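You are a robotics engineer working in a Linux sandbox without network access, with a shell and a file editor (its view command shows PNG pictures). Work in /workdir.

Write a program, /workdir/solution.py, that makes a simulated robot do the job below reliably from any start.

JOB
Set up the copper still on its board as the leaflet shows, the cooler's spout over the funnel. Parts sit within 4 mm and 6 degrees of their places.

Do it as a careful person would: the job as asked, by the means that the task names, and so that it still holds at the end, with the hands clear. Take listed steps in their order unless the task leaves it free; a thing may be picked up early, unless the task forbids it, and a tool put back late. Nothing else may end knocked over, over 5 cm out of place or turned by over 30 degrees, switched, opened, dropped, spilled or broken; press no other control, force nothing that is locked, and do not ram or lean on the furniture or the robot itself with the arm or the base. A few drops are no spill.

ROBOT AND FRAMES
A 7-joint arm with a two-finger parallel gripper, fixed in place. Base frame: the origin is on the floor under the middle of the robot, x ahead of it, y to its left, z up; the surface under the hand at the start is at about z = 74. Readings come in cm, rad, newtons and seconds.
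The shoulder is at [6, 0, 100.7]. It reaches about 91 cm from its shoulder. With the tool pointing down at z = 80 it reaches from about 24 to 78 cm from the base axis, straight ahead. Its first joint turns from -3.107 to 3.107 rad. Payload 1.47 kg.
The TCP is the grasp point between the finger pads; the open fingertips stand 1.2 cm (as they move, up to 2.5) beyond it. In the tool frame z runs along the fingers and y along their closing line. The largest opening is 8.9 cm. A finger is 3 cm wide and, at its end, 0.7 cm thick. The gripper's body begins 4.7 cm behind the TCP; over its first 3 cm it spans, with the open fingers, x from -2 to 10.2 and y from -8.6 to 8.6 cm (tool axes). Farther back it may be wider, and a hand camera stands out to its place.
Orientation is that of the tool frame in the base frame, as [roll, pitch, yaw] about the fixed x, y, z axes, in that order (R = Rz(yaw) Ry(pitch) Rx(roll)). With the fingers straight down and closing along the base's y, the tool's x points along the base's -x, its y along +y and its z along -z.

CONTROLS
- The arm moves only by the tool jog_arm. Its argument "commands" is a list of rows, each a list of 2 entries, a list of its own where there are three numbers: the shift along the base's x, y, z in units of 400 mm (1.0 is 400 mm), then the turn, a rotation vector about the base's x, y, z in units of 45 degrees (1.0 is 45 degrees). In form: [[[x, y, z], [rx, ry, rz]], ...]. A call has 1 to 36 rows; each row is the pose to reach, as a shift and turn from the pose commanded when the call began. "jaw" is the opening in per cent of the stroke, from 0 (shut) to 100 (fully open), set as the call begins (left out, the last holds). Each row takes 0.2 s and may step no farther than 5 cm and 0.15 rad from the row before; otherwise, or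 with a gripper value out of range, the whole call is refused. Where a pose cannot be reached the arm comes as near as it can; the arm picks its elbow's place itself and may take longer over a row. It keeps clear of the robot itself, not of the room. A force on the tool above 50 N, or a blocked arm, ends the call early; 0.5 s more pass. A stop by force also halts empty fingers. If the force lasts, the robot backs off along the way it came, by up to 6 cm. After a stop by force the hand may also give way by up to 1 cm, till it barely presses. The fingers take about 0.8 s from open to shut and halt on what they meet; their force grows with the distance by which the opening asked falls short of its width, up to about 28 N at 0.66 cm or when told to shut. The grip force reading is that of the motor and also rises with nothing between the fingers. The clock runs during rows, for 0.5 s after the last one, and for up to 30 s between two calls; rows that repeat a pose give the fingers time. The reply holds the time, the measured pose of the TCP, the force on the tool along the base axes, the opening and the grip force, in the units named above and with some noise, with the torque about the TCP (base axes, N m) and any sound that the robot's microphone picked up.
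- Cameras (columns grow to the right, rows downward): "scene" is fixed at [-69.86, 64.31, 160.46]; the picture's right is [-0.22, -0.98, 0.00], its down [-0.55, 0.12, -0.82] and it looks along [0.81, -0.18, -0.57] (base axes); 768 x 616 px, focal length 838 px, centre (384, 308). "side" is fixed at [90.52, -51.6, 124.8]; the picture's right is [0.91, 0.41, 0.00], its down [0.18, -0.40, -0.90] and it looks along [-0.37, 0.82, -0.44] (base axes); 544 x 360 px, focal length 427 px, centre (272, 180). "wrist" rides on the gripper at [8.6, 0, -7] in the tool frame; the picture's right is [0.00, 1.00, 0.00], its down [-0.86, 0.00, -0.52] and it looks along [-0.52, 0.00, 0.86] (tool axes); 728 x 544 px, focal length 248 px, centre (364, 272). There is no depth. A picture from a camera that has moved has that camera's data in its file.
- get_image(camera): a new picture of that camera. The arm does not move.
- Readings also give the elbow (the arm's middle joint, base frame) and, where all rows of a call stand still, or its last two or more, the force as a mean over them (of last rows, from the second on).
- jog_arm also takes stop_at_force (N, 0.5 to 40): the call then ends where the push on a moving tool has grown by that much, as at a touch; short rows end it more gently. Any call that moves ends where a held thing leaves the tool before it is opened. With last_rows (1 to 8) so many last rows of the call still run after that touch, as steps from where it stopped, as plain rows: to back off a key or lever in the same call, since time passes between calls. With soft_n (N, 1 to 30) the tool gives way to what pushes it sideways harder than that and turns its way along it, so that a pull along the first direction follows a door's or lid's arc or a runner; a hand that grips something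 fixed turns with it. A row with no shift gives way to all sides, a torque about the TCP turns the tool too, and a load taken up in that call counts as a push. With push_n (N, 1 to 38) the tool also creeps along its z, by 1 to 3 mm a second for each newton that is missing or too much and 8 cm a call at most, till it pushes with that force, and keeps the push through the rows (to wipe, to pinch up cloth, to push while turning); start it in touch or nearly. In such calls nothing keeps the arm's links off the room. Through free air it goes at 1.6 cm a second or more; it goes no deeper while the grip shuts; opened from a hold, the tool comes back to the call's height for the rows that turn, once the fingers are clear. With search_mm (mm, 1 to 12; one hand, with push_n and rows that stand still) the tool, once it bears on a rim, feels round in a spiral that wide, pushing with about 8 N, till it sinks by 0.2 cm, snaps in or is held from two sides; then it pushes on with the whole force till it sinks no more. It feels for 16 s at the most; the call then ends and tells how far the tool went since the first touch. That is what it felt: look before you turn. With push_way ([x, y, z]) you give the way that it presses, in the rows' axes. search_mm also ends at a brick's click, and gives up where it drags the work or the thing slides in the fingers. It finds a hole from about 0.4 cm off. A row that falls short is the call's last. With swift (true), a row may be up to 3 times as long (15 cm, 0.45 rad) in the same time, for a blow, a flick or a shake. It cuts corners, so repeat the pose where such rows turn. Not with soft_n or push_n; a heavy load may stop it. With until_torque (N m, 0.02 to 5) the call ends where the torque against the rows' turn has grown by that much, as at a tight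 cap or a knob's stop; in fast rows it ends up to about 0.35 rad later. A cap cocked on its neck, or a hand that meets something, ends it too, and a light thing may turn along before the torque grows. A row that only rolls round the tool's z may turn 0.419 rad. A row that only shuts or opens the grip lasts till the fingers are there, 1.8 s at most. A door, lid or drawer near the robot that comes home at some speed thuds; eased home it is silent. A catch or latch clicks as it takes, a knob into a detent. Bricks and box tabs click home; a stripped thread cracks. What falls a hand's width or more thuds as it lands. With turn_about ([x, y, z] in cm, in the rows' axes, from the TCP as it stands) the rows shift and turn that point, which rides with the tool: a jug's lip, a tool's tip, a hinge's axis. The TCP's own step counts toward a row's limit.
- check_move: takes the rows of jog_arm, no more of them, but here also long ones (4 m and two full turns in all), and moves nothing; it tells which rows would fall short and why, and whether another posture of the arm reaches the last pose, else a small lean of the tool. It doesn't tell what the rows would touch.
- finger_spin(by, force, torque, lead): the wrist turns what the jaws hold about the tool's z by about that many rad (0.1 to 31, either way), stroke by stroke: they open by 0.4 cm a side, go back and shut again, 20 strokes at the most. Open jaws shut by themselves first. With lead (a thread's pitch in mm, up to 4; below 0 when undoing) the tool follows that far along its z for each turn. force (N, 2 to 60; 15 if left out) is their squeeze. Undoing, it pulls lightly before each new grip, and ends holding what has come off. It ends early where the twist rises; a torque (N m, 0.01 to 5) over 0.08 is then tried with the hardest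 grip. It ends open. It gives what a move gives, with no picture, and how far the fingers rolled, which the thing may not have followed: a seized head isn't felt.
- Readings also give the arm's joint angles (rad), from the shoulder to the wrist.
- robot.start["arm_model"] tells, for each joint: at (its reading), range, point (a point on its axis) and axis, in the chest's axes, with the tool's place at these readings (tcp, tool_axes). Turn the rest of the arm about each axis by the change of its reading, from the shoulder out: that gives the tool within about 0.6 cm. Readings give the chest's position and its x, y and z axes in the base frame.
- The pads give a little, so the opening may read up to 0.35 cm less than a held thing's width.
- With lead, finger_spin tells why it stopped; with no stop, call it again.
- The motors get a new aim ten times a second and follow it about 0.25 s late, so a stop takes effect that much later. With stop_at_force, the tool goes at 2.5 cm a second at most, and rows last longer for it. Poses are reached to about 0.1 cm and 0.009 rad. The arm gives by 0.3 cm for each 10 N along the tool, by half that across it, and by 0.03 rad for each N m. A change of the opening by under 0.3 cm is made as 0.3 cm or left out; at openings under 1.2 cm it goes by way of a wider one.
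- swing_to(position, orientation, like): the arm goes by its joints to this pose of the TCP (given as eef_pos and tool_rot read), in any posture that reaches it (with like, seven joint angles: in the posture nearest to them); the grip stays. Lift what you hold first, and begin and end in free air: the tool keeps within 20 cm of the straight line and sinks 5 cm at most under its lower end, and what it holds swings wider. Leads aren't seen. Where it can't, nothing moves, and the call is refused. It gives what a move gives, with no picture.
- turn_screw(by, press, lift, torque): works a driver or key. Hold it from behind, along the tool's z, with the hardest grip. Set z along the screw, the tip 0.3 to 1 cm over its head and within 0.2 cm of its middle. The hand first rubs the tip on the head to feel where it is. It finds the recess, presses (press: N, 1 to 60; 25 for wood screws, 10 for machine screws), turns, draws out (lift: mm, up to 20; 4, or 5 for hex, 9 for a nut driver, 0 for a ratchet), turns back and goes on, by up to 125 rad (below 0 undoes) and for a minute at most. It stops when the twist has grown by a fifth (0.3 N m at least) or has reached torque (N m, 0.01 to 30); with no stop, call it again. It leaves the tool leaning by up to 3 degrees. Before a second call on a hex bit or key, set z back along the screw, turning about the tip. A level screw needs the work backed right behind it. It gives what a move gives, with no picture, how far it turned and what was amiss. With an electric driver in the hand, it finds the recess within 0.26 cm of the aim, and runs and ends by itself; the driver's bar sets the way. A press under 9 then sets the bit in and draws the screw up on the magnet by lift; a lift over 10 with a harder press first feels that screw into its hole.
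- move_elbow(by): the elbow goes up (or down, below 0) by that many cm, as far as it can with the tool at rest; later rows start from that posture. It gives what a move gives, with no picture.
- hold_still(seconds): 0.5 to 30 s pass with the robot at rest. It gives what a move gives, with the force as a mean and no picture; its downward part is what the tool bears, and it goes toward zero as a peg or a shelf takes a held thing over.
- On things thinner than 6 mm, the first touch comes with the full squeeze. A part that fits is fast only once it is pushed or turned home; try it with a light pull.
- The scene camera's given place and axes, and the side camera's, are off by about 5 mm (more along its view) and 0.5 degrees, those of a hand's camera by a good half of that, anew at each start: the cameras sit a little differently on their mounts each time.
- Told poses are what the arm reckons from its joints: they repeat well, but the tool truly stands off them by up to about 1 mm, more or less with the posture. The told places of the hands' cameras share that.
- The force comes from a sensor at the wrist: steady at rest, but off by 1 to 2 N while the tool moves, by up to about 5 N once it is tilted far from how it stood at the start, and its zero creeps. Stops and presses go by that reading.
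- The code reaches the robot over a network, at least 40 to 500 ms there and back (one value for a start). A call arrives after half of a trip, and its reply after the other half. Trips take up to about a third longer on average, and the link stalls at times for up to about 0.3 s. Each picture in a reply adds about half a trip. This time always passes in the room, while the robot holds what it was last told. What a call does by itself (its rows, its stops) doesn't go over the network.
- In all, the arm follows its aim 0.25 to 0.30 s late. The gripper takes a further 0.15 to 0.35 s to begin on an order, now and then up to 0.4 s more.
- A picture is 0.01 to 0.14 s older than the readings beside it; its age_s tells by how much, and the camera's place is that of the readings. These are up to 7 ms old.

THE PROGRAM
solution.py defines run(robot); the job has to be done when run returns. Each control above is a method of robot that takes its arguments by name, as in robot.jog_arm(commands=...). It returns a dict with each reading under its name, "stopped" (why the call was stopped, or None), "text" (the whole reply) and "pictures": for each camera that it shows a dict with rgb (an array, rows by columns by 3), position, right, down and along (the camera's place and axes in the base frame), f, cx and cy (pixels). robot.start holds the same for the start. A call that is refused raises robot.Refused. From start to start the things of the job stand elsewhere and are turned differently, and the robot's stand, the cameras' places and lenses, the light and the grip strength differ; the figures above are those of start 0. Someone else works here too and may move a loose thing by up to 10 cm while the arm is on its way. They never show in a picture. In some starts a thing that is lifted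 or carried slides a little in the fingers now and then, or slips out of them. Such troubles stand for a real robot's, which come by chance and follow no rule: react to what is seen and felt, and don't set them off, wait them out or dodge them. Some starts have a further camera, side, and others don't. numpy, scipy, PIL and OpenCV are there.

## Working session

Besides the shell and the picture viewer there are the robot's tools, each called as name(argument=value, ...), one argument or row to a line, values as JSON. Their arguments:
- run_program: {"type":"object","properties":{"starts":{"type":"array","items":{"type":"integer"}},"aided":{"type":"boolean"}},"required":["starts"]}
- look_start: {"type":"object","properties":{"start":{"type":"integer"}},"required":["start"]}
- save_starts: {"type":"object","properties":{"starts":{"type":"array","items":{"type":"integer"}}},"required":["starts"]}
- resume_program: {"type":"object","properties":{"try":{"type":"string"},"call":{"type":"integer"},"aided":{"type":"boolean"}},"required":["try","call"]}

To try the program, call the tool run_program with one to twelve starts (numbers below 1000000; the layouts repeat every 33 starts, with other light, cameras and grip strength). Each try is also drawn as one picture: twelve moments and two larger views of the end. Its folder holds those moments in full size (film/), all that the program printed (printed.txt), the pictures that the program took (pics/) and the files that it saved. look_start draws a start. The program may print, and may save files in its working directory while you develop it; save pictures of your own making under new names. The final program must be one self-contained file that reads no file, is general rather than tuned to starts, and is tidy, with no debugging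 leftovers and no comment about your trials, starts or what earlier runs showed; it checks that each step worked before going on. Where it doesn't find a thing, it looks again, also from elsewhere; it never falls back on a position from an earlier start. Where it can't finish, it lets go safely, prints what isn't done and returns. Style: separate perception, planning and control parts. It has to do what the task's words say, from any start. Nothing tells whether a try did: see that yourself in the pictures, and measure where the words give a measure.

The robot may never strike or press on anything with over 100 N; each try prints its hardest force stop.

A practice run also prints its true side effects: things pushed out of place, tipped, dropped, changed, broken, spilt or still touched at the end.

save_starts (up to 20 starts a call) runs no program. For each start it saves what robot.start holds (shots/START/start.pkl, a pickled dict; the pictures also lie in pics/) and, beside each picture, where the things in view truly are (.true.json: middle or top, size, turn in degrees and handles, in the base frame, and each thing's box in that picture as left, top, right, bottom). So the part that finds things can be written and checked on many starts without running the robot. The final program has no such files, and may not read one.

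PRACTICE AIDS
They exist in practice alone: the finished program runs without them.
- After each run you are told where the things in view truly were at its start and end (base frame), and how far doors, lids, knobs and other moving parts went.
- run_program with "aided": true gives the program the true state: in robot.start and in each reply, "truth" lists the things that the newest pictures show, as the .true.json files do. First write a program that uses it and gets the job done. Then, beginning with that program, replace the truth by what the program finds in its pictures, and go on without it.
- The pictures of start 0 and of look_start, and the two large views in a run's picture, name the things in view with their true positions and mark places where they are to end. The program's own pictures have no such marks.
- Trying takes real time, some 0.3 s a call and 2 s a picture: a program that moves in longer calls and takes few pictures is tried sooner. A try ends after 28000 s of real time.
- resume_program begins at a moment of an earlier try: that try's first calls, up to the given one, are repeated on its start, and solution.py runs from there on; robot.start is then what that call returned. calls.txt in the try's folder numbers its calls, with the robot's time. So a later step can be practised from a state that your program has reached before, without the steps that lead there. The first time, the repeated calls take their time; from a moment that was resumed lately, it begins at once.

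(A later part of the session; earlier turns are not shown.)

```bash
cd /workdir; cat src/a_head.py src/b_shapes.py
```

```text
"""Sets up the copper still on its board, in the order of the leaflet.

Lengths are in cm and angles in rad. A pose is a 4 x 4 matrix; a part's own frame has its
origin in the middle of its foot and z along its axis. The file has five sections: geometry,
the parts, perception, planning and control.
"""
from dataclasses import dataclass, replace
from functools import cached_property

import cv2
import numpy as np
from scipy.ndimage import maximum_filter
from scipy.spatial.transform import Rotation

# ======================================================================================
# Geometry
# ======================================================================================

UP = np.array([0.0, 0.0, 1.0])
BENCH = 74.0


def rot_x(a):
    c, s = np.cos(a), np.sin(a)
    return np.array([[1, 0, 0], [0, c, -s], [0, s, c]])


def rot_y(a):
    c, s = np.cos(a), np.sin(a)
    return np.array([[c, 0, s], [0, 1, 0], [-s, 0, c]])


def rot_z(a):
    c, s = np.cos(a), np.sin(a)
    return np.array([[c, -s, 0], [s, c, 0], [0, 0, 1]])


def rot_of(vector):
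    return cv2.Rodrigues(np.asarray(vector, float))[0]


def vector_of(rotation):
    return Rotation.from_matrix(rotation).as_rotvec()


def pose(place=(0, 0, 0), rotation=None):
    result = np.eye(4)
    result[:3, 3] = place
    if rotation is not None:
        result[:3, :3] = rotation
    return result


def poses(places, rotations):
    result = np.tile(np.eye(4), (len(places), 1, 1))
    result[:, :3, 3], result[:, :3, :3] = places, rotations
    return result


def inverse(frame):
    back = frame[:3, :3].T
    return pose(-back @ frame[:3, 3], back)


def apply(frame, points):
    return np.asarray(points, float) @ frame[:3, :3].T + frame[:3, 3]


def apply_each(frames, points):
    """The same points in each of many frames."""
    return points @ frames[..., :3, :3].swapaxes(-1, -2) + frames[..., None, :3, 3]


def shifted(frames, by):
    result = np.array(frames) + np.zeros(np.shape(by)[:-1] + (1, 1))
    result[..., :3, 3] += by
    return result


def turned(frame, rotation, pivot):
    """The frame after a turn about a point, both given in the outer frame."""
    return pose(pivot + rotation @ (frame[:3, 3] - pivot), rotation @ frame[:3, :3])


def unit(vectors):
    return vectors / np.maximum(np.linalg.norm(vectors, axis=-1, keepdims=True), 1e-9)


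def wrap(angle, period=2 * np.pi):
    return (angle + period / 2) % period - period / 2


def heading(vector):
    return float(np.arctan2(vector[1], vector[0]))


def yaw_of(frame):
    return heading(frame[:3, 0])


def lean_of(frame):
    return float(np.arccos(np.clip(frame[2, 2], -1, 1)))


def rotation_between(a, b):
    axis = np.cross(a, b)
    return rot_of(unit(axis) * np.arctan2(np.linalg.norm(axis), a @ b))


def spread(count):
    """Evenly spaced fractions strictly between 0 and 1."""
    count = max(1, int(round(count)))
    return (np.arange(count) + 0.5) / count


def grid(*axes):
    return np.stack(np.meshgrid(*axes, indexing='ij'), -1).reshape(-1, len(axes))


def steps(reach, step):
    count = int(round(reach / step))
    return np.arange(-count, count + 1) * step


def circle(radius, height, count):
    a = 2 * np.pi * spread(count)
    return np.c_[radius * np.cos(a), radius * np.sin(a), np.full(len(a), height)]


class Lathe:
    """A turned solid. Its profile runs up the outside and back down the inside.

    A profile point is (radius, height, colour of the face that follows[, 'edge']).
    """

    CELL = 0.02

    def __init__(self, profile, at=(0, 0, 0), outlined=True, opaque=True):
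        self.rz = np.array([p[:2] for p in profile], float)
        self.colours = [p[2] for p in profile]
        self.creases = [p[:2] for p in profile if len(p) > 3]
        self.at = np.array(at, float)
        self.outlined, self.opaque = outlined, opaque
        self.steps = np.roll(self.rz, -1, 0) - self.rz
        self.normals = unit(self.steps[:, ::-1] * [1, -1])
        raster = np.zeros((self.rz.max(0)[::-1] / self.CELL).astype(int) + 4, np.uint8)
        cv2.fillPoly(raster, [np.round((self.rz / self.CELL + [0, 1]) * 16).astype(np.int32)], 1, shift=4)
        outside, inside = (cv2.distanceTransform(r, cv2.DIST_L2, cv2.DIST_MASK_PRECISE) for r in (1 - raster, raster))
        self.raster = (outside - np.maximum(inside - 1, 0)) * self.CELL

    def distance(self, points):
        p = points - self.at
        col = (np.hypot(p[..., 0], p[..., 1]) / self.CELL + 0.5).astype(int)
        row = (p[..., 2] / self.CELL + 1.5).astype(int)
        rows, cols = self.raster.shape
        near_row, near_col = np.clip(row, 0, rows - 1), np.minimum(col, cols - 1)
        within = self.raster[near_row, near_col]
        return np.where(within < 0, within, np.hypot(within, self.CELL * np.hypot(row - near_row, col - near_col)))

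    def edges(self, eye, spacing):
        points, tangents = [np.zeros((0, 3))], [np.zeros((0, 3))]
        for radius, height in self.creases:
            ring = circle(radius, height, max(8, 2 * np.pi * radius / spacing))
            points.append(ring)
            tangents.append(np.c_[-ring[:, 1], ring[:, 0], 0 * ring[:, 0]] / radius)
        if self.outlined:
            p, t = self._contour(eye - self.at, spacing)
            points.append(p)
            tangents.append(t)
        return np.vstack(points) + self.at, np.vstack(tangents)

    def _contour(self, eye, spacing):
        """Where the line of sight grazes the rounded outside."""
        top = int(np.argmax(self.rz[:, 1]))
        faces = [i for i in range(top) if self.steps[i, 1] > 0.05]
        normals = self.normals[faces]
        ends = []
        for k, i in enumerate(faces):
            pair = []
            for j in (k - 1, k + 1):
                smooth = 0 <= j < len(faces) and abs(faces[j] - i) == 1 and normals[j] @ normals[k] > 0.85
                pair.append(unit(normals[j] + normals[k]) if smooth else normals[k])
            ends.append(pair)
        share = np.linspace(0, 1, 25)[None, :, None]
        ends = np.array(ends)
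        normal = ends[:, :1] * (1 - share) + ends[:, 1:] * share
        r, z = np.moveaxis(self.rz[faces][:, None] + self.steps[faces][:, None] * share, -1, 0)
        cosine = (normal[..., 0] * r - normal[..., 1] * (eye[2] - z)) / (
            normal[..., 0] * max(np.hypot(eye[0], eye[1]), 1e-3))
        grazed = np.abs(cosine) < 1
        points, tangents = [], []
        for side in (-1, 1):
            a = heading(eye) + side * np.arccos(np.clip(cosine, -1, 1))
            curve = np.stack([r * np.cos(a), r * np.sin(a), z], -1)
            length = np.linalg.norm(np.diff(curve, axis=1), axis=-1) * (grazed[:, 1:] & grazed[:, :-1])
            count = np.floor(np.cumsum(length) / spacing + 0.5)
            chosen = (np.diff(count, prepend=0) > 0).reshape(length.shape)
            outward = np.stack([normal[..., 0] * np.cos(a), normal[..., 0] * np.sin(a), normal[..., 1]], -1)
            points.append(curve[:, 1:][chosen])
            tangents.append(unit(np.cross(outward[:, 1:][chosen], points[-1] - eye)))
        return np.vstack(points), np.vstack(tangents)

    def skin(self, spacing):
        for start, step, normal, colour in zip(self.rz, self.steps, self.normals, self.colours):
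            if colour:
                for share in spread(np.linalg.norm(step) / spacing):
                    radius, height = start + share * step
                    ring = circle(radius, height, max(3, 2 * np.pi * radius / spacing))
                    yield ring + self.at, ring * [1, 1, 0] / radius * normal[0] + UP * normal[1], colour


class Tube:
    """A round tube along a line of points."""

    opaque = False

    def __init__(self, line, radius, colour):
        self.line, self.radius, self.colour = np.array(line, float), radius, colour

    def distance(self, points):
        nearest = np.full(points.shape[:-1], np.inf)
        for start, step in zip(self.line, np.diff(self.line, axis=0)):
            share = np.clip((points - start) @ step / (step @ step), 0, 1)
            nearest = np.minimum(nearest, np.linalg.norm(points - start - share[..., None] * step, axis=-1))
        return nearest - self.radius

    def _axis(self, spacing):
        steps = np.diff(self.line, axis=0)
        run = np.r_[0, np.cumsum(np.linalg.norm(steps, axis=1))]
        at = spread(run[-1] / spacing) * run[-1]
        index = np.searchsorted(run, at) - 1
        along = unit(steps)[index]
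        return self.line[index] + along * (at - run[index])[:, None], along

    def edges(self, eye, spacing):
        axis, along = self._axis(spacing)
        side = self.radius * unit(np.cross(along, axis - eye))
        return np.vstack([axis + side, axis - side]), np.vstack([along, along])

    def skin(self, spacing):
        axis, along = self._axis(spacing)
        first = unit(np.cross(along, [0.01, 1, 0.01]))
        for normal in (first, -first, np.cross(along, first), -np.cross(along, first)):
            yield axis + self.radius * normal, normal, self.colour


class Block:
    """A box, given by two opposite corners and a turn about the origin.

    `edged` names the edges that show in a picture: 'all', 'top' or 'upright'.
    """

    opaque = True

    def __init__(self, low, high, colour, edged='all', rotation=np.eye(3)):
        self.low, self.size = np.array(low, float), np.subtract(high, low)
        self.colour, self.edged, self.rotation = colour, edged, rotation

    def distance(self, points):
        beyond = np.abs(points @ self.rotation - self.low - self.size / 2) - self.size / 2
        return np.linalg.norm(np.maximum(beyond, 0), axis=-1) + np.minimum(beyond.max(-1), 0)

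    def _point(self, shares):
        return (self.low + self.size * shares) @ self.rotation.T

    def edges(self, eye, spacing):
        points, tangents = [], []
        for axis in {'all': (0, 1, 2), 'top': (0, 1), 'upright': (2,)}[self.edged]:
            share = spread(self.size[axis] / spacing)
            for corner in ((0, 1), (1, 1)) if self.edged == 'top' else ((0, 0), (0, 1), (1, 0), (1, 1)):
                points.append(self._point(np.insert(np.tile(np.array(corner, float), (len(share), 1)), axis, share, 1)))
                tangents.append(np.tile(self.rotation[:, axis], (len(share), 1)))
        return np.vstack(points), np.vstack(tangents)

    def skin(self, spacing):
        for axis in range(3):
            flat = grid(*[spread(self.size[k] / spacing) for k in range(3) if k != axis])
            for side in (0, 1):
                normal = self.rotation[:, axis] * (2 * side - 1)
                yield self._point(np.insert(flat, axis, side, 1)), np.tile(normal, (len(flat), 1)), self.colour


class Shape:
    """The solids of one thing, and what an eye sees of them."""

    def __init__(self, *solids):
        self.solids = solids
        self._skins = {}
        points = self.skin(0.5)[0]
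        self.middle = (points.min(0) + points.max(0)) / 2
        self.size = float(np.linalg.norm(points - self.middle, axis=1).max()) + 0.2
        self.grain = max(float(np.sqrt(len(points) / 1600)), 0.24)

    def skin(self, spacing):
        """Points spread over the surface, with their normals and colour names."""
        if spacing not in self._skins:
            patches = [patch for solid in self.solids for patch in solid.skin(spacing)]
            self._skins[spacing] = (np.vstack([p[0] for p in patches]), np.vstack([p[1] for p in patches]),
                                    np.concatenate([[p[2]] * len(p[0]) for p in patches]))
        return self._skins[spacing]

    def distance(self, points):
        return np.min([solid.distance(points) for solid in self.solids], axis=0)

    @cached_property
    def body_and_limbs(self):
        """The round solids and the others, as two shapes."""
        return [Shape(*[solid for solid in self.solids if isinstance(solid, Lathe) == kind]) for kind in (True, False)]

    def marks(self, frames):
        """Numbers that differ between two poses by about as far as the shape's points do."""
        return np.concatenate([apply_each(frames, self.middle[None])[..., 0, :],
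                               0.6 * self.size * frames[..., :3, 0], 0.4 * self.size * frames[..., :3, 2]], axis=-1)

    def hides(self, points, eye, step=0.12):
        """For each point, whether the shape lies between it and the eye."""
        sight = unit(eye - points)
        closest = ((self.middle - points) * sight).sum(1)
        miss = np.linalg.norm(points + closest[:, None] * sight - self.middle, axis=1)
        near = np.flatnonzero((miss < self.size) & (closest > -self.size))
        hidden = np.zeros(len(points), bool)
        if len(near):
            first = np.maximum(closest[near] - self.size, 0.1)
            run = first[:, None] + np.arange(0, 2 * self.size, max(step, self.size / 60))
            probes = points[near, None] + run[..., None] * sight[near, None]
            for solid in self.solids:
                if solid.opaque:
                    hidden[near] |= (solid.distance(probes) < -0.015).any(1)
        return hidden

    def outline(self, eye, spacing):
        """The visible edge points and their tangents."""
        found = [solid.edges(eye, spacing) for solid in self.solids]
        points, tangents = np.vstack([f[0] for f in found]), np.vstack([f[1] for f in found])
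        seen = ~self.hides(points, eye)
        return points[seen], tangents[seen]

    def faces(self, eye, spacing):
        """The visible skin points and their colour names."""
        points, normals, colours = self.skin(spacing)
        facing = (normals * unit(eye - points)).sum(1)
        chosen = np.flatnonzero(facing > 0.1 + 0.9 * (np.arange(len(points)) * 0.618 % 1) ** 2)
        chosen = chosen[~self.hides(points[chosen], eye, 0.2)]
        return points[chosen], colours[chosen]


# ======================================================================================
# The parts
# ======================================================================================

E = 'edge'
LEGS = np.radians([45, 135, 225, 315])


def board_ring(along, inner, outer):
    return Lathe([(inner - 0.15, 1.6, None), (outer, 1.6, None), (outer, 2.2, 'brass', E), (inner, 2.2, None, E)],
                 at=(along, 0, 0), outlined=False)


def rack_hole(along, radius):
    return Lathe([(0, 1.5, None), (radius, 1.5, None), (radius, 1.6, None, E), (0, 1.6, None)], at=(along, 0, 0), outlined=False)


SHAPES = {
    'board': Shape(Block((-20, -7.5, 0), (20, 7.5, 1.55), 'wood', 'top'),
                   board_ring(-12.5, 5.85, 6.2), board_ring(-12.5, 2.75, 3.1),
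                   board_ring(7.0, 4.2, 4.58), board_ring(15.7, 2.75, 3.1)),
    'burner': Shape(Lathe([
        (0, 0, 'brass'), (2.5, 0, 'brass', E), (2.5, 2.5, 'brass'), (2.45, 2.75, 'brass'), (2.25, 3.05, 'brass'),
        (1.7, 3.45, 'brass'), (1.2, 3.65, 'brass'), (1.2, 4.2, 'brass', E), (0.9, 4.2, None, E), (0.7, 3.8, None),
        (0.7, 2.5, None), (0, 2.5, None)])),
    'wick': Shape(Lathe([
        (0, 0, 'brass'), (0.6, 0, 'brass', E), (0.6, 1.4, 'brass'), (1.1, 1.4, 'brass', E), (1.1, 2.4, 'brass', E),
        (0.42, 2.6, 'white', E), (0.45, 3.3, 'white', E), (0.32, 3.5, 'white', E), (0, 3.5, None)])),
    'stand': Shape(
        Lathe([(4.88, 0, None, E), (5.6, 0, 'iron', E), (5.6, 0.6, 'iron', E), (4.88, 0.6, 'iron', E)], outlined=False),
        Lathe([(4.0, 7.2, None, E), (5.6, 7.2, 'iron', E), (5.6, 7.8, 'iron', E), (4.15, 7.8, 'iron', E), (4.0, 7.6, 'iron')],
              outlined=False),
        *[Block((4.92, -0.45, 0.6), (5.5, 0.45, 7.2), 'iron', 'upright', rot_z(a)) for a in LEGS]),
    'dish': Shape(Lathe([
        (0, 0, 'clay'), (3.9, 0, 'clay'), (3.9, 0.6, 'clay'), (5.6, 0.6, 'clay'), (5.8, 0.9, 'clay'), (5.8, 2.0, 'clay', E),
        (5.37, 2.0, 'clay', E), (4.7, 1.0, 'clay', E), (0, 1.0, None)])),
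    'pot': Shape(Lathe([
        (0, 0, 'copper'), (4.2, 0, 'copper'), (5.27, 1.3, 'copper'), (5.8, 2.9, 'copper'), (5.8, 3.5, 'copper'), (5.6, 4.45, 'copper'),
        (4.6, 6.0, 'copper'), (2.9, 7.1, 'copper', E), (2.9, 8.4, 'copper', E), (2.65, 8.4, 'lining', E),
        (2.55, 6.9, 'lining'), (0, 6.9, None)])),
    'column': Shape(Lathe([
        (1.97, 0, 'copper'), (2.3, 0, 'copper', E), (2.5, 0.3, 'copper'), (2.5, 1.1, 'copper'), (2.9, 1.15, 'copper', E),
        (2.9, 5.8, 'copper', E), (2.65, 5.8, 'lining', E), (2.55, 1.65, 'lining'), (1.97, 1.65, 'lining')])),
    'basket': Shape(Lathe([
        (0, 0, 'steel'), (2.45, 0, 'steel', E), (2.45, 2.65, 'lavender', E), (0.3, 2.65, 'steel'), (0.3, 4.55, 'steel'),
        (0.7, 4.6, 'steel', E), (0.7, 5.8, 'steel', E), (0.5, 6.0, 'steel', E), (0, 6.0, None)])),
    'helmet': Shape(Lathe([
        (0, 0, 'copper'), (2.35, 0, 'copper', E), (2.5, 0.3, 'copper'), (2.5, 1.1, 'copper'), (2.88, 1.1, 'copper'),
        (2.88, 1.65, 'copper'), (3.42, 2.5, 'copper'), (3.6, 3.25, 'copper'), (3.37, 4.1, 'copper'), (2.55, 5.05, 'copper'),
        (1.15, 5.9, 'copper', E), (1.15, 7.4, 'copper', E), (0.9, 7.4, 'lining', E), (0.72, 7.0, 'lining'),
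        (0.72, 5.45, 'lining'), (0, 5.45, None)])),
    'flask': Shape(Lathe([
        (0, 0, 'glass'), (2.3, 0, 'glass'), (2.5, 0.3, 'glass'), (2.52, 0.8, 'lavender', E), (2.52, 2.2, 'glass', E),
        (2.4, 2.9, 'glass'), (1.2, 4.3, 'glass'), (1.2, 5.6, 'glass', E), (0.9, 5.6, 'glass', E), (0.9, 4.3, 'glass'),
        (0, 4.3, None)])),
    'funnel': Shape(Lathe([
        (0.4, 0, 'white'), (0.82, 0, 'white', E), (0.82, 1.5, None), (1.2, 1.5, 'white'), (2.2, 3.0, 'white', E), (2.2, 3.8, 'white', E),
        (1.88, 3.8, 'white', E), (1.88, 3.2, 'white'), (0.45, 1.55, None)])),
    'pedestal': Shape(Lathe([
        (0, 0, 'beech'), (4.0, 0, 'beech', E), (4.0, 1.0, 'beech', E), (2.4, 1.8, 'beech'), (2.1, 2.2, 'beech'),
        (2.1, 7.0, 'beech'), (2.5, 7.4, 'beech'), (4.0, 8.1, 'beech', E), (4.0, 9.2, 'beech', E), (3.22, 9.2, 'beech', E),
        (2.92, 8.5, 'beech'), (0, 8.5, None)])),
    'bucket': Shape(
        Lathe([(0, 0, 'copper'), (2.8, 0, 'copper'), (2.8, 0.6, 'copper'), (3.96, 0.68, 'copper', E),
               (4.6, 8.6, 'copper', E), (4.28, 8.6, 'lining', E), (3.65, 1.0, 'lining'), (0, 1.0, None)]),
        Tube([(4.1, 0, 2.2), (8.2, 0, 2.15), (8.8, 0, 1.5), (8.75, 0, 0.5)], 0.35, 'brass')),
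    'coil': Shape(
        Lathe([(0, 0, 'copper'), (3.55, 0, 'copper', E), (3.55, 0.4, 'copper', E), (0, 0.4, None)], outlined=False),
        Lathe([(2.25, 0.5, None), (3.0, 0.5, 'copper'), (3.0, 6.3, 'copper'), (2.25, 6.3, 'copper')], outlined=False),
        Lathe([(0, 0.4, None), (0.5, 0.4, 'copper'), (0.5, 9.2, None), (1.15, 9.7, 'brass', E), (1.15, 11.6, 'brass', E),
               (0.9, 11.6, 'brass', E), (0.72, 11.2, None), (0.72, 9.8, None), (0, 9.8, None)])),
    'pipe': Shape(
        Tube([(-8.7, 0, 8.87), (-3.5, 0, 10.6), (4.2, 0, 8.92), (8.7, 0, 6.45), (9.73, 0, 4.5), (9.75, 0, 1.7)], 0.6, 'copper'),
        Lathe([(0, 5.8, None), (0.6, 5.8, None), (0.6, 7.0, None), (1.15, 7.0, 'brass'), (1.15, 7.3, 'brass', E), (1.0, 7.3, 'brass'), (1.0, 10.6, 'brass', E),
               (0.55, 10.6, None, E), (0.5, 9.0, None), (0, 9.0, None)], at=(-9.75, 0, 0)),
        Lathe([(0, 0, None), (0.6, 0, None), (0.6, 1.2, None), (1.15, 1.2, 'brass', E), (1.15, 1.65, 'brass', E), (0, 1.65, None)], at=(9.75, 0, 0), outlined=False)),
    'thermometer': Shape(Lathe([
        (0, 0, 'steel'), (0.38, 0, 'steel'), (0.38, 1.6, 'steel'), (0.75, 1.6, 'steel'), (0.75, 2.4, 'steel'),
        (1.6, 2.4, 'steel', E), (1.6, 3.5, 'steel', E), (1.42, 3.53, 'white', E), (0, 3.53, None)])),
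    'cradle': Shape(Block((-8.1, -1.6, -0.4), (8.3, 1.6, 0.4), 'oak', 'top'),
                    Block((-11.4, -1.6, -0.4), (-8.1, 1.6, 7.0), 'oak'),
                    Block((8.3, -1.6, -0.4), (11.5, 1.6, 1.2), 'oak', 'top')),
    'rack': Shape(Block((-7.5, -2, 0), (7.5, 2, 1.6), 'oak', 'top'), rack_hole(-5, 0.7), rack_hole(0, 0.42), rack_hole(5, 0.9)),
    'leaflet': Shape(Block((-21.1, 0, -0.2), (21.1, 30.0, 0.1), 'paper', 'top', rot_x(np.radians(60.5)))),
}

# Mean and spread of log(red / green), log(blue / green) and log(brightness), less those of the bench.
COLOURS = {
    'bench': ((0.0, 0.0, -0.1), (0.035, 0.035, 0.3)),
    'beech': ((0.25, -0.45, 0.38), (0.07, 0.08, 0.35)),
    'brass': ((0.25, -0.65, -0.4), (0.13, 0.28, 0.55)),
    'clay': ((0.49, -0.37, 0.15), (0.07, 0.08, 0.3)),
    'copper': ((0.54, -0.45, -0.7), (0.2, 0.27, 0.55)),
    'glass': ((-0.07, 0.1, -0.4), (0.08, 0.08, 0.35)),
    'iron': ((0.04, -0.01, -0.8), (0.05, 0.05, 0.28)),
    'lavender': ((0.13, 0.29, 0.0), (0.06, 0.1, 0.45)),
    'lining': ((0.28, -0.17, -0.95), (0.17, 0.14, 0.45)),
    'oak': ((0.4, -0.38, -0.15), (0.06, 0.09, 0.38)),
    'paper': ((0.04, -0.07, 0.7), (0.07, 0.09, 0.3)),
    'steel': ((0.0, 0.0, -0.3), (0.06, 0.06, 0.6)),
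    'white': ((0.03, -0.05, 0.62), (0.06, 0.08, 0.35)),
    'wood': ((0.43, -0.37, -0.5), (0.07, 0.11, 0.3)),
}

SPINS = 24


@dataclass
class Grip:
    """Where a part is held: the pads, `width` apart, bear along the line `band` between them.

    `fold` tells how many turns about its axis leave the part the same, `spins` at how many it can be
    taken, from `phase` on, and `rolls` how the hand may lean sideways. A band off the axis means that the fingers pinch a
    wall. With `deeper`, they go on by up to that much, until they touch.
    """
    width: float
    band: tuple
    fold: int = SPINS
    spins: int = SPINS
    phase: float = 0.0
    rolls: tuple = (0,)
    roll_axis: tuple = (1, 0, 0)
    deeper: float = 0.0

    @property
    def pinch(self):
        return self.band[0][1] != 0


def across(radius, low, high):
    return Grip(2 * radius, ((0, 0, low), (0, 0, high)))


@dataclass(eq=False)
class Step:
    """One step of the leaflet: `part` is lowered by `entry` into its place on `base`.

    `place` is given in the board's frame. `play` is how far the part can be off its base's axis.
    A step with a `spot` sets the part aside there instead.
    """
    part: str
    base: str
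    place: tuple
    entry: float
    grip: Grip
    play: float = 0.0
    spot: np.ndarray = None

    @property
    def rise(self):
        """How high over its place the part is lined up."""
        return self.entry + 2.0

    @property
    def bases(self):
        return () if self.spot is not None else (self.base, 'coil') if self.part == 'pipe' else (self.base,)

    def aside(self, spot):
        return replace(self, entry=1.5, spot=spot)


STILL, COOLER, RECEIVER = -12.5, 7.0, 15.7
STEPS = [
    Step('burner', 'board', (STILL, 0, 1.6), 0.6, across(2.5, 0.3, 2.5)),
    Step('wick', 'burner', (STILL, 0, 4.4), 1.4, across(1.1, 1.4, 2.4)),
    Step('stand', 'board', (STILL, 0, 1.6), 6.3, Grip(1.9, ((0, 4.65, 7.2), (0, 4.65, 7.8)), fold=4, spins=4, phase=LEGS[0], rolls=(-0.045,))),
    Step('dish', 'stand', (STILL, 0, 8.8), 0.6, Grip(1.15, ((0, 5.1, 0.88), (0, 5.62, 1.9)), rolls=(-0.47,), deeper=0.5)),
    Step('pot', 'dish', (STILL, 0, 9.8), 1.0, across(2.95, 7.1, 8.4), play=0.2),
    Step('column', 'pot', (STILL, 0, 17.0), 1.1, across(2.9, 1.2, 5.8)),
    Step('basket', 'column', (STILL, 0, 18.6), 4.2, across(0.7, 4.6, 5.8)),
    Step('helmet', 'column', (STILL, 0, 21.6), 3.0, across(1.15, 5.9, 7.4)),
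    Step('flask', 'board', (RECEIVER, 0, 1.6), 0.6, across(1.2, 4.3, 5.6)),
    Step('funnel', 'flask', (RECEIVER, 0, 5.7), 1.5, across(2.2, 3.0, 3.8)),
    Step('pedestal', 'board', (COOLER, 0, 1.6), 0.6, across(4.0, 8.1, 9.2)),
    Step('bucket', 'pedestal', (COOLER, 0, 10.2), 0.6, Grip(0.7, ((0, 4.2, 6.0), (0, 4.4, 8.6)), fold=1, rolls=(-0.08,))),
    Step('coil', 'bucket', (COOLER, 0, 11.3), 7.6, across(1.15, 9.7, 11.6)),
    Step('pipe', 'helmet', ((STILL + COOLER) / 2, 0, 21.7), 1.2,
         Grip(1.2, ((-2.6, 0, 10.4), (1.4, 0, 9.53)), fold=1, spins=1,
              rolls=tuple(np.radians([0, 15, -15, 30, -30, 45, -45])), roll_axis=(0.977, 0, -0.213))),
    Step('thermometer', 'pipe', (STILL, 0, 30.75), 1.6, across(1.6, 2.4, 3.5)),
]
STEP_OF = {step.part: step for step in STEPS}


def has_yaw(name):
    return name not in STEP_OF or STEP_OF[name].grip.fold < SPINS


def rests_of(name):
    """The poses in which a part can lie on a level top when it is not upright."""
    points = SHAPES[name].skin(0.25)[0]
    leans = np.radians(np.arange(-180 * has_yaw(name), 182, 2))
    ups = np.c_[0 * leans, np.sin(leans), np.cos(leans)]
    heights = -(points @ ups.T).min(0)
    found = []
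    for shift in (0, -0.4, 0.4):
        weight_height = heights + ups @ (points.mean(0) + shift * UP)
        for index in np.flatnonzero(maximum_filter(-weight_height, 9, mode='mirror') == -weight_height):
            if all(abs(wrap(leans[index] - other)) > 0.2 for other in [0, *leans[found]]):
                found.append(index)
    return [pose(heights[index] * UP, rot_x(leans[index])) for index in found]
```

```bash
cd /workdir; cat src/g_control.py
```

```text
# ======================================================================================
# Control
# ======================================================================================

TOUCH = 4.0
ROWS_PER_CALL = 36
SEATED = 0.3
NUDGES = np.vstack([np.zeros(3), circle(0.22, 0, 6), np.zeros(3), circle(0.42, 0, 6)])
MOST_MOVES = 8
MOST_SETBACKS = 40


class Setback(Exception):
    """A move did not do what it was meant to do; `place` is where to look for the cause."""

    def __init__(self, text, place=None):
        super().__init__(text)
        self.place = place


class Arm:
    """The robot's controls, in poses and cm."""

    def __init__(self, robot):
        self.robot, self.reading = robot, robot.start

    @property
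    def tool(self):
        return pose(self.reading['eef_pos'], Rotation.from_euler('xyz', self.reading['tool_rot']).as_matrix())

    @property
    def joints(self):
        return np.array(self.reading['joint angles'])

    @property
    def opening(self):
        return self.reading['opening']

    def _call(self, control, **arguments):
        try:
            self.reading = control(**arguments)
        except self.robot.Refused as refusal:
            raise Setback(f'the robot refused a move ({refusal})') from None

    def jog(self, tools, opening=None, **options):
        """Passes through the poses, one to a row; returns why it stopped early, if it did."""
        if opening is not None:
            options['jaw'] = float(np.clip(100 * opening / FULL_OPENING, 0, 100))
        for first in range(0, len(tools), ROWS_PER_CALL):
            now = self.tool
            rows = [[((tool[:3, 3] - now[:3, 3]) / 40).tolist(), (vector_of(tool[:3, :3] @ now[:3, :3].T) / (np.pi / 4)).tolist()]
                    for tool in tools[first:first + ROWS_PER_CALL]]
            self._call(self.robot.jog_arm, commands=rows, **options)
            if self.reading['stopped']:
                return self.reading['stopped']
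        return None

    def glide(self, legs, step=4.4, turn=0.13, opening=None):
        """Runs along the legs, slowing down at the ends of each."""
        calls = [[]]
        for leg in legs:
            count = leg.count(step, turn) + 2
            speeds = np.minimum(1, 0.35 * np.minimum(np.arange(count) + 1, count - np.arange(count)))
            if calls[-1] and len(calls[-1]) + count > ROWS_PER_CALL:
                calls.append([])
            calls[-1] += [leg.at(share) for share in np.cumsum(speeds) / speeds.sum()]
        for tools in calls:
            stopped = self.jog(tools or [self.tool], opening)
            if stopped or (tools and separation(self.tool, tools[-1])[0] > 1.0):
                raise Setback(f'the arm did not get through ({stopped})')

    def move_to(self, tool, step=2.0):
        self.glide([Line(self.tool, tool)], step, 0.08)

    def feel_along(self, marks, force=TOUCH):
        """Goes through (pose, step) marks until it touches something; tells why it stopped on the way."""
        starts = [self.tool] + [tool for tool, _ in marks]
        tools = [row for start, (end, step) in zip(starts, marks) for row in Line(start, end).sampled(step, 0.03)[1:]]
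        return self.jog(tools, stop_at_force=force)

    def swing_to(self, tool):
        """Goes to a pose in free air with the elbow up and the wrist untwisted."""
        angles = Rotation.from_matrix(tool[:3, :3]).as_euler('xyz')
        self._call(self.robot.swing_to, position=tool[:3, 3].tolist(), orientation=angles.tolist(),
                   like=usual_joints(tool[None])[0][0].tolist())

    def set_opening(self, opening):
        self.jog([self.tool], opening)

    def photo(self, mount):
        return Picture(self.robot.get_image(camera='wrist')['pictures']['wrist'], mount, self.tool, self.opening)


class Lookout:
    """Takes the hand's camera to where it sees the things."""

    def __init__(self, arm, watch):
        self.arm, self.watch = arm, watch
        self.bearing = to_polar(arm.tool)[0]

    def photo(self):
        return self.arm.photo(self.watch.mount)

    def go_to(self, view):
        """Goes to a polar pose, or a free one above it; tells whether there was a way."""
        legs = plan_view(self.watch.things, view, self.arm.tool, self.arm.joints, self.arm.opening)
        if legs is not None:
            self.arm.glide(legs)
        return legs is not None

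    def photos_from(self, views):
        return [self.photo() for view in views if self.go_to(view)]

    def untwist(self):
        """Brings the arm into its usual posture, high over everything."""
        bearing = to_polar(self.arm.tool)[0]
        if self.go_to(np.array([bearing, 42, BENCH + 46, 0, 0, -0.3])):
            self.arm.swing_to(self.arm.tool)

    def survey(self):
        """Finds all the things at the start."""
        arm, watch = self.arm, self.watch
        arm.move_to(shifted(arm.tool, UP * max(0, BENCH + 33 - arm.tool[2, 3])), 4.0)
        arm.swing_to(from_polar([self.bearing, 48, BENCH + 33, 0, 0, -0.5]))
        self.bearing = watch.board_bearing(arm.robot.start['pictures']['scene'])
        pictures = self.photos_from(survey_views(self.bearing, 1 if to_polar(arm.tool)[0] < self.bearing else -1))
        watch.find_all(pictures, self.middle)
        if 'board' in watch.things:
            self.bearing = heading(watch.things['board'][:3, 3] - SHOULDER)
        self._find_missing(pictures, self.middle, 66, on_board=False)
        if self.wanted:
            self._find_missing(pictures + self.photos_from(other_views(self.bearing)), self.middle, 66, on_board=False)

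    @property
    def middle(self):
        return from_polar([self.bearing, 55, BENCH, 0, 0, 0])[:3, 3]

    @property
    def wanted(self):
        return [name for name in self.watch.missing if name == 'board' or name in STEP_OF]

    def _find_missing(self, pictures, middle, reach, on_board=True):
        """Seeks what is missing in the pictures, and takes a closer look at what they show only faintly."""
        watch = self.watch
        for _ in range(2):
            for step in STEPS:
                if on_board and step.part in self.wanted and not {'board', *step.bases} & set(self.wanted):
                    sighting = watch.at_seat(step.part, seat_of(step, watch.things), pictures)
                    if sighting.score > SURE:
                        watch.note(step.part, sighting)
            if watch.missing:
                watch.find(watch.missing, pictures, middle, reach, on_board=on_board)
            faint = [name for name in watch.things if name in STEP_OF and watch.certainty[name] < SURE]
            for name in faint:
                pictures += self._look_closely(name)
            if not set(faint) & set(self.wanted):
                return

    def _look_closely(self, name):
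        watch = self.watch
        pictures = self.photos_from(views_of(apply(watch.things[name], SHAPES[name].middle), 11 + SHAPES[name].size))
        if pictures:
            watch.note(name, watch.follow(name, pictures))
            if watch.certainty[name] < LIKELY:
                watch.forget(name)
        watch.certainty[name] = SURE
        return pictures

    def search(self, place):
        """Checks the things round a place and seeks what is lost, there and then everywhere."""
        watch, pictures = self.watch, []
        for views, middle, reach in ((views_of(np.r_[place[:2], BENCH], 24), place, 26),
                                     (survey_views(self.bearing, 1), self.middle, 66), (other_views(self.bearing), self.middle, 66)):
            pictures += self.photos_from(views)
            watch.forget(*watch.gone(pictures, watch.things))
            if pictures:
                self._find_missing(pictures, middle, reach)
            if not self.wanted:
                return

    def expect(self, picture, names):
        """Raises a setback if the picture shows that any of these things has gone from its place."""
        gone = self.watch.gone([picture], names)
        if gone:
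            place = self.watch.things[gone[0]][:3, 3]
            self.watch.forget(*gone)
            raise Setback(f'not where it was: the {", the ".join(gone)}', place)

    def check_placed(self, step, seat):
        """Sees how a part sits that has just been let go, from other sides too if there is doubt."""
        watch, part = self.watch, step.part
        pictures = [self.photo()]
        watch.note(part, watch.at_seat(part, seat, pictures))
        if watch.certainty[part] < LIKELY + 0.05 or misfit(step, watch.things) > 0.7 or part == 'bucket':
            pictures += self.photos_from(views_of(apply(seat, SHAPES[part].middle), 11 + SHAPES[part].size))
            watch.note(part, watch.at_seat(part, seat, pictures))
        if watch.certainty[part] < GONE:
            watch.forget(part)
            raise Setback(f'the {part} did not stay where it was put', seat[:3, 3])
        watch.certainty[part] = SURE


class Mover:
    """Takes a part, carries it and sets it down."""

    def __init__(self, arm, lookout):
        self.arm, self.lookout, self.watch = arm, lookout, lookout.watch
        self.transfer, self.grasp, self.grip_opening = None, None, 0.0

    @property
    def others(self):
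        return without(self.watch.things, self.transfer.step.part)

    @property
    def holding(self):
        return self.transfer is not None and self.arm.opening > 0.25

    def move(self, transfer):
        if self._approach(transfer):
            self._take(transfer)
            self._deliver()

    def _approach(self, transfer):
        """Goes up to the part and looks at it; tells whether the plan still fits."""
        watch, part = self.watch, transfer.step.part
        self.arm.glide(transfer.route, opening=transfer.opening)
        picture, before = self.lookout.photo(), watch.things[part]
        sighting = watch.follow(part, [picture])
        distance, angle = separation(sighting.frame @ transfer.grasp, transfer.pick)
        if sighting.score < LIKELY - 0.05 or (has_yaw(part) and distance > 0.5):
            watch.forget(part)
            raise Setback(f'the {part} is not where it was', before[:3, 3])
        watch.things[part] = sighting.frame
        self.lookout.expect(picture, without(watch.things, part, 'leaflet'))
        transfer.pick = sighting.frame @ transfer.grasp
        return distance < 0.5 and angle < 0.15

    def _take(self, transfer):
        arm, step, pick = self.arm, transfer.step, transfer.pick
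        frame, lift, grip = self.watch.things[step.part], lift_of(step, self.watch.things), step.grip
        arm.feel_along([(backed_off(pick, 4.5), 0.5), (backed_off(pick, 0.6), 0.5), (backed_off(pick, -grip.deeper), 0.2)])
        reached = (arm.tool[:3, 3] - pick[:3, 3]) @ pick[:3, 2] > -0.3
        if reached:
            if grip.deeper:
                arm.move_to(shifted(arm.tool, 0.08 * UP))
            transfer.regrasp(inverse(frame) @ arm.tool)
            arm.set_opening(0)
        if not reached or abs(arm.opening - grip.width + 0.1) > min(0.6, 0.5 * grip.width):
            arm.set_opening(transfer.opening)
            arm.move_to(backed_off(pick, STAND_OFF))
            self.watch.forget(step.part)
            raise Setback(f'the fingers missed the {step.part}', frame[:3, 3])
        self.transfer, self.grasp, self.grip_opening = transfer, transfer.grasp, arm.opening
        arm.move_to(shifted(arm.tool, lift * UP), 1.0)

    def _check_hold(self):
        change, self.grip_opening = abs(self.arm.opening - self.grip_opening), self.arm.opening
        if not self.holding or change > 0.5:
            raise Setback(f'the {self.transfer.step.part} has slipped')

    def _deliver(self):
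        arm, transfer = self.arm, self.transfer
        step = transfer.step
        self._check_hold()
        way = plan_route(self.others, arm.tool, shifted(transfer.place, step.rise * UP), arm.joints, arm.opening,
                         load_points(step.part, transfer.grasp))
        if way is None:
            raise Setback(f'there is no free way for the {step.part}')
        arm.glide(way[0], 3.2, 0.11)
        self._line_up()
        self._lower()
        seat = shifted(transfer.goal, (arm.tool - transfer.place)[:3, 3] * [1, 1, 0])
        self.watch.things[step.part] = seat
        self._let_go()
        self.lookout.check_placed(step, seat)

    def _line_up(self):
        """Looks at the held part and its seat until it hangs right over it."""
        arm, watch, transfer = self.arm, self.watch, self.transfer
        step = transfer.step
        for _ in range(3):
            self._check_hold()
            picture = self.lookout.photo()
            spin = inverse(seat_of(step, watch.things))[:3, :3] @ transfer.goal[:3, :3]
            sighting = watch.in_hand(step, picture, self.grasp)
            if sighting.support < 0.33:
                if step.spot is None:
                    raise Setback(f'the {step.part} does not hang as it should')
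                return
            watch.things[step.part] = sighting.frame
            transfer.grasp = inverse(sighting.frame) @ picture.tool
            self.lookout.expect(picture, step.bases)
            for base in step.bases:
                watch.settle(base, picture)
            transfer.place = seat_of(step, watch.things) @ pose(rotation=spin) @ transfer.grasp
            hover = shifted(transfer.place, step.rise * UP)
            distance, angle = separation(arm.tool, hover)
            if distance < 0.6 and angle < 0.06:
                return
            arm.move_to(hover)

    def _lower(self):
        """Lowers the part till it touches; where it catches on a rim, tries again a little to the side."""
        arm, transfer = self.arm, self.transfer
        step = transfer.step
        short = self._feel_down(transfer.place)
        for nudge in NUDGES:
            if short < SEATED or step.spot is not None:
                return
            if not nudge.any():
                arm.move_to(shifted(transfer.place, step.rise * UP), 1.0)
                self._line_up()
            elif short < step.entry + 0.5:
                arm.move_to(shifted(arm.tool, 0.5 * UP), 0.5)
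            else:
                break
            short = self._feel_down(shifted(transfer.place, nudge))
        if short < SEATED:
            return
        arm.move_to(shifted(transfer.place, step.rise * UP), 1.0)
        raise Setback(f'the {step.part} does not go into its place')

    def _feel_down(self, place):
        """Goes down to a pose, and on from each touch for as long as the part sinks; returns how far short it ends."""
        arm, step = self.arm, self.transfer.step
        short = arm.tool[2, 3] - place[2, 3]
        while True:
            marks = [(min(short, step.rise - 0.8), 0.4), (step.entry + 0.3, 0.4), (0.4, 0.15 + 0.03 * step.entry), (-0.8, 0.12)]
            arm.feel_along([(shifted(place, height * UP), pace) for height, pace in marks if height <= short], 3.0)
            self._check_hold()
            before, short = short, arm.tool[2, 3] - place[2, 3]
            if short < SEATED or short > before - 0.15:
                return short
            place = shifted(place, (arm.tool - place)[:3, 3] * [1, 1, 0])

    def _let_go(self):
        arm = self.arm
        arm.set_opening(widest_opening(self.others, arm.tool, self.transfer.step.grip))
        self.transfer = None
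        arm.move_to(backed_off(arm.tool, STAND_OFF), 1.6)

    def empty_hand(self):
        """Sets down what the hand still holds; forgets where a part is that it has lost."""
        arm, watch = self.arm, self.watch
        if self.holding:
            transfer = plan_set_down(self.transfer, self.others, watch.bench, arm.tool, arm.joints)
            back = self.transfer.step.aside(self.transfer.pick @ inverse(self.transfer.grasp))
            self.transfer = transfer or replace(self.transfer, step=back, place=self.transfer.pick)
            self._deliver()
        elif self.transfer is not None:
            watch.forget(self.transfer.step.part)
            self.transfer = None
            arm.move_to(shifted(arm.tool, LIFT * UP))


class Job:
    """Builds the still step by step, and deals with what goes wrong on the way."""

    def __init__(self, robot):
        self.arm = Arm(robot)
        self.watch = Watch(self.arm.tool, robot.start['pictures']['wrist'])
        self.lookout = Lookout(self.arm, self.watch)
        self.mover = Mover(self.arm, self.lookout)
        self.moves = dict.fromkeys(STEP_OF, 0)
        self.placings = dict.fromkeys(STEP_OF, 0)
        self.unchecked = list(STEPS)

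    def _plan(self, planner, step):
        return planner(step, self.watch.things, self.watch.bench, self.arm.tool, self.arm.joints)

    def _fetch_early(self):
        while self.unchecked:
            step = self.unchecked.pop()
            transfer = self._plan(plan_early, step) if step.part in self.watch.things else None
            if transfer is not None:
                self.unchecked += [step] * (self.moves[step.part] < 2)
                self.moves[step.part] += 1
                self.mover.move(transfer)

    def _next_step(self):
        left = steps_left(self.watch.things, [part for part, count in self.placings.items() if count > 2])
        return left[0] if left else None

    def _work(self):
        """Does the steps that are left; returns what keeps it from going on, if anything does."""
        if 'board' not in self.watch.things:
            return 'the board cannot be found'
        self._fetch_early()
        while step := self._next_step():
            if step.part not in self.watch.things:
                self.lookout.search(self.lookout.middle)
                if step.part not in self.watch.things:
                    return f'the {step.part} cannot be found'
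                continue
            if self.moves[step.part] >= MOST_MOVES:
                return f'the {step.part} cannot be put in its place'
            self.moves[step.part] += 1
            if abs(self.arm.joints[2]) > 1.2:
                self.lookout.untwist()
            transfer = self._plan(plan_next, step)
            if transfer is None:
                self.lookout.untwist()
                transfer = self._plan(plan_next, step)
            if transfer is None:
                return f'the {step.part} cannot be reached'
            self.mover.move(transfer)
            self.placings[step.part] += misfit(step, self.watch.things) < 2
        self._inspect()
        return None

    def _inspect(self):
        """Looks the finished still over from both ends."""
        board = self.watch.things['board']
        for along in (RECEIVER, STILL):
            for picture in self.lookout.photos_from(views_of(apply(board, [along, 0, 0]), 36)[:1]):
                self.lookout.expect(picture, [*STEP_OF, 'board'])

    def run(self):
        trouble, obstacle = None, 'too much went wrong'
        for _ in range(MOST_SETBACKS):
            try:
                if self.watch.bench is None:
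                    self.lookout.survey()
                elif trouble is not None:
                    self.mover.empty_hand()
                    self.lookout.search(trouble)
                obstacle = self._work()
                break
            except Setback as setback:
                print(f'Setback: {setback}.')
                trouble = self.arm.tool[:3, 3] if setback.place is None else setback.place
        self._finish(obstacle)

    def _finish(self, obstacle):
        try:
            self.mover.empty_hand()
            self.lookout.go_to(np.array([to_polar(self.arm.tool)[0], 36, BENCH + 44, 0, 0, -0.3]))
        except Setback as setback:
            print(f'The hand could not be taken clear: {setback}.')
        left = [step.part for step in steps_left(self.watch.things)]
        if obstacle:
            print(f'Stopped: {obstacle}.')
        print(f'Not done: {", ".join(left)}.' if left else 'The still is set up.')


def run(robot):
    Job(robot).run()
```

resume_program(
  try="014_start0",
  call=42,
  aided=true,
)

```text
start 0: the program ran to its end; ended at 234 s after 32 calls; force stops 0; side effects: none; picture: runs/015_start0/film.png
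truly, at the start (base frame, cm): still board middle [45.8, 45.3, 75.1], turned -48.0 degrees; spirit burner middle [17.9, 34.0, 76.1], turned 156.0 degrees; wick holder middle [36.1, 25.5, 75.7], turned 39.0 degrees; iron stand middle [31.4, 77.6, 77.9], turned -65.0 degrees; clay heat dish middle [15.7, 64.7, 75.0], turned -21.0 degrees; still pot middle [14.2, 45.6, 78.2], turned -45.0 degrees; herb column middle [32.9, 32.8, 76.9], turned -49.0 degrees; lavender basket middle [38.0, 17.2, 77.0], turned -133.0 degrees; onion helmet middle [45.3, 22.4, 77.7], turned -47.0 degrees; collecting flask middle [75.4, -3.5, 76.8], turned -42.0 degrees; enamel funnel middle [26.5, 38.9, 75.9], turned -89.0 degrees; cooler pedestal middle [73.3, 23.8, 78.6], turned -35.0 degrees; cooler bucket middle [60.2, 13.3, 78.3], turned -48.0 degrees; cooling coil middle [55.1, 0.9, 79.8], turned -20.0 degrees; swan neck pipe middle [69.5, 4.4, 80.1], turned -135.0 degrees; dial thermometer middle [23.6, 24.9, 75.7], turned 18.0 degrees
truly, at the end (base frame, cm): still board middle [45.8, 45.3, 75.1], turned -48.0 degrees; spirit burner middle [37.4, 54.6, 77.7], turned 64.0 degrees; wick holder middle [37.4, 54.6, 80.1], turned -9.0 degrees; iron stand middle [37.5, 54.6, 79.5], turned -48.0 degrees; clay heat dish middle [37.4, 54.7, 83.8], turned -68.0 degrees; still pot middle [14.2, 45.6, 78.2], turned -45.0 degrees; herb column middle [32.9, 32.8, 76.9], turned -49.0 degrees; lavender basket middle [38.0, 17.2, 77.0], turned -133.0 degrees; onion helmet middle [45.3, 22.4, 77.7], turned -47.0 degrees; collecting flask middle [75.4, -3.5, 76.8], turned -42.0 degrees; enamel funnel middle [26.5, 38.9, 75.9], turned -89.0 degrees; cooler pedestal middle [73.3, 23.8, 78.6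], turned -35.0 degrees; cooler bucket middle [60.2, 13.3, 78.3], turned -48.0 degrees; cooling coil middle [55.1, 0.9, 79.8], turned -20.0 degrees; swan neck pipe middle [69.5, 4.4, 80.1], turned -135.0 degrees; dial thermometer middle [23.6, 24.9, 75.7], turned 18.0 degrees
jam stand 0.49 [call 9 pic 2]
Not done: pot, column, basket, helmet, flask, funnel, pedestal, bucket, coil, pipe, thermometer. [call 32 pic 9]
real 318s [call 32 pic 9]
```

```bash
cd /workdir; cat runs/015_start0/log.txt
```

```text
== stand call 0 140s tilt 30 [ 1.2  81.16 82.22  0.02  0.05 -0.52] [ 0.98 64.72 83.83  0.53  0.05 -0.52] q3 -0.2
  call 1 jog_arm {'jaw': 48.4} -> [34.77 72.1  88.24] F [ 0.  -0.4 -1. ] open 4.36 0.0 
 [pic 0 call 2 146s]
  follow stand sc 0.93 sup 0.89 n 518 moved [-0.02  0.01 -0.03] 0.4deg err [ 0.02 -0.07 -0.09] lean 0.0/0 dyaw 0.1
  call 3 jog_arm {'stop_at_force': 4.0} -> [35.6  75.56 82.19] F [ 0.  -0.7 -0.7] open 4.36 0.0 
  call 4 jog_arm {'jaw': 0.0} -> [35.6  75.55 82.22] F [-0.2 -0.9 -0.8] open 2.0 27.9 
 [pic 1 call 7 168s]
  in_hand stand sc 0.87 sup 0.87 n 569 moved [ 0.17  0.43 -0.18] 3.1deg err [-0.06 -0.04 -0.14] lean 2.7/3 dyaw 0.4
  settle board sc 0.87 sup 0.87 n 165 moved [ 0.04  0.03 -0.  ] 0.0deg err [-0.03 -0.08 -0.05] lean 0.0/0 dyaw 0.1
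  call 8 jog_arm {'stop_at_force': 3.0} -> [42.08 53.82 84.39] F [ 0.  -0.7 -4.3] open 1.93 28.1 stopped in row 26: the force on the tool changed by as much 
  call 9 jog_arm {'stop_at_force': 3.0} -> [42.09 53.83 84.39] F [ 0.2 -1.  -3.6] open 1.93 28.3 stopped in row 5: the force on the tool changed by as much a
  touch short 0.49 [0.   0.02 0.49]
!! jam stand 0.49 [call 9 pic 2]
 [pic 2 call 11 202s]
  in_hand stand sc 0.88 sup 0.88 n 624 moved [ 0.29  1.   -0.36] 7.2deg err [-0.06 -0.05 -0.01] lean 3.9/4 dyaw -0.3
  settle board sc 0.84 sup 0.84 n 161 moved [-0.01  0.01  0.  ] 0.1deg err [-0.04 -0.08 -0.05] lean 0.0/0 dyaw 0.2
 [pic 3 call 13 221s]
  in_hand stand sc 0.85 sup 0.85 n 625 moved [ 0.25  0.98 -0.42] 7.2deg err [-0.07 -0.09 -0.04] lean 0.3/0 dyaw 0.5
  settle board sc 0.90 sup 0.90 n 188 moved [ 0.01 -0.02  0.  ] 0.0deg err [-0.03 -0.09 -0.05] lean 0.0/0 dyaw 0.2
  call 14 jog_arm {'stop_at_force': 3.0} -> [42.19 54.   83.99] F [-0.4 -0.3 -4.2] open 1.93 28.5 stopped in row 31: the force on the tool changed by as much 
  touch short -0.02 [ 0.04  0.1  -0.02]
  call 15 jog_arm {'jaw': 48.4} -> [42.2  53.95 83.99] F [-0.1  0.  -1. ] open 4.28 0.1 
 [pic 4 call 17 249s]
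  at_seat stand sc 0.73 sup 0.83 n 573 moved [ 0.08  0.04 -0.02] 0.6deg err [-0.01  0.01 -0.07] lean 0.0/0 dyaw -0.4
  PLACED stand misfit 0.48 [-0.03  0.19 -0.02] TRUE [ 0.03  0.05 -0.  ] 0
== dish call 17 252s tilt 27 [ 1.32 64.99 77.49 -0.02  0.47  0.  ] [ 0.96 59.79 86.27 -0.48  0.47 -0.  ] q3 0.2
  call 18 jog_arm {'jaw': 23.1} -> [24.83 62.23 83.72] F [-0.6  1.  -1.3] open 2.08 0.1 
 [pic 5 call 19 262s]
  follow dish sc 1.14 sup 0.95 n 353 moved [-0.02 -0.04  0.01] 0.0deg err [-0.08 -0.05 -0.02] lean 0.0/0
  call 20 jog_arm {'stop_at_force': 4.0} -> [21.67 63.03 77.04] F [-0.3  0.9 -1.4] open 2.08 0.0 
  call 22 jog_arm {'jaw': 0.0} -> [21.72 63.04 77.16] F [ 0.1  1.2 -1.2] open 1.08 27.9 
 [pic 6 call 25 288s]
  in_hand dish sc 0.90 sup 0.90 n 357 moved [-0.04 -0.15 -0.5 ] 5.5deg err [ 0.04 -0.01 -0.06] lean 5.8/6
  settle stand sc 0.76 sup 0.76 n 446 moved [-0.04  0.    0.  ] 0.1deg err [-0.05  0.01 -0.07] lean 0.0/0 dyaw -0.5
 [pic 7 call 27 296s]
  in_hand dish sc 0.90 sup 0.90 n 357 moved [-0.07 -0.1  -0.52] 5.6deg err [0.01 0.03 0.05] lean 0.2/0
  settle stand sc 0.78 sup 0.78 n 509 moved [-0.04  0.03  0.  ] 0.1deg err [-0.09  0.04 -0.07] lean 0.0/0 dyaw -0.6
  call 28 jog_arm {'stop_at_force': 3.0} -> [40.43 48.94 85.86] F [-0.2  0.2 -1. ] open 1.04 27.6 stopped in row 16: the force on the tool changed by as much 
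  touch short 0.03 [-0.03  0.06  0.03]
  call 29 jog_arm {'jaw': 23.1} -> [40.41 48.94 85.86] F [-0.2  0.  -1.5] open 2.08 0.1 
 [pic 8 call 31 314s]
  at_seat dish sc 1.16 sup 0.95 n 342 moved [0.   0.03 0.01] 0.0deg err [-0.02  0.03 -0.04] lean 0.0/0
  PLACED dish misfit 0.22 [-0.19  0.18  0.01] TRUE [-0.11  0.05 -0.  ] 0
!! Not done: pot, column, basket, helmet, flask, funnel, pedestal, bucket, coil, pipe, thermometer. [call 32 pic 9]
!! real 318s [call 32 pic 9]
```

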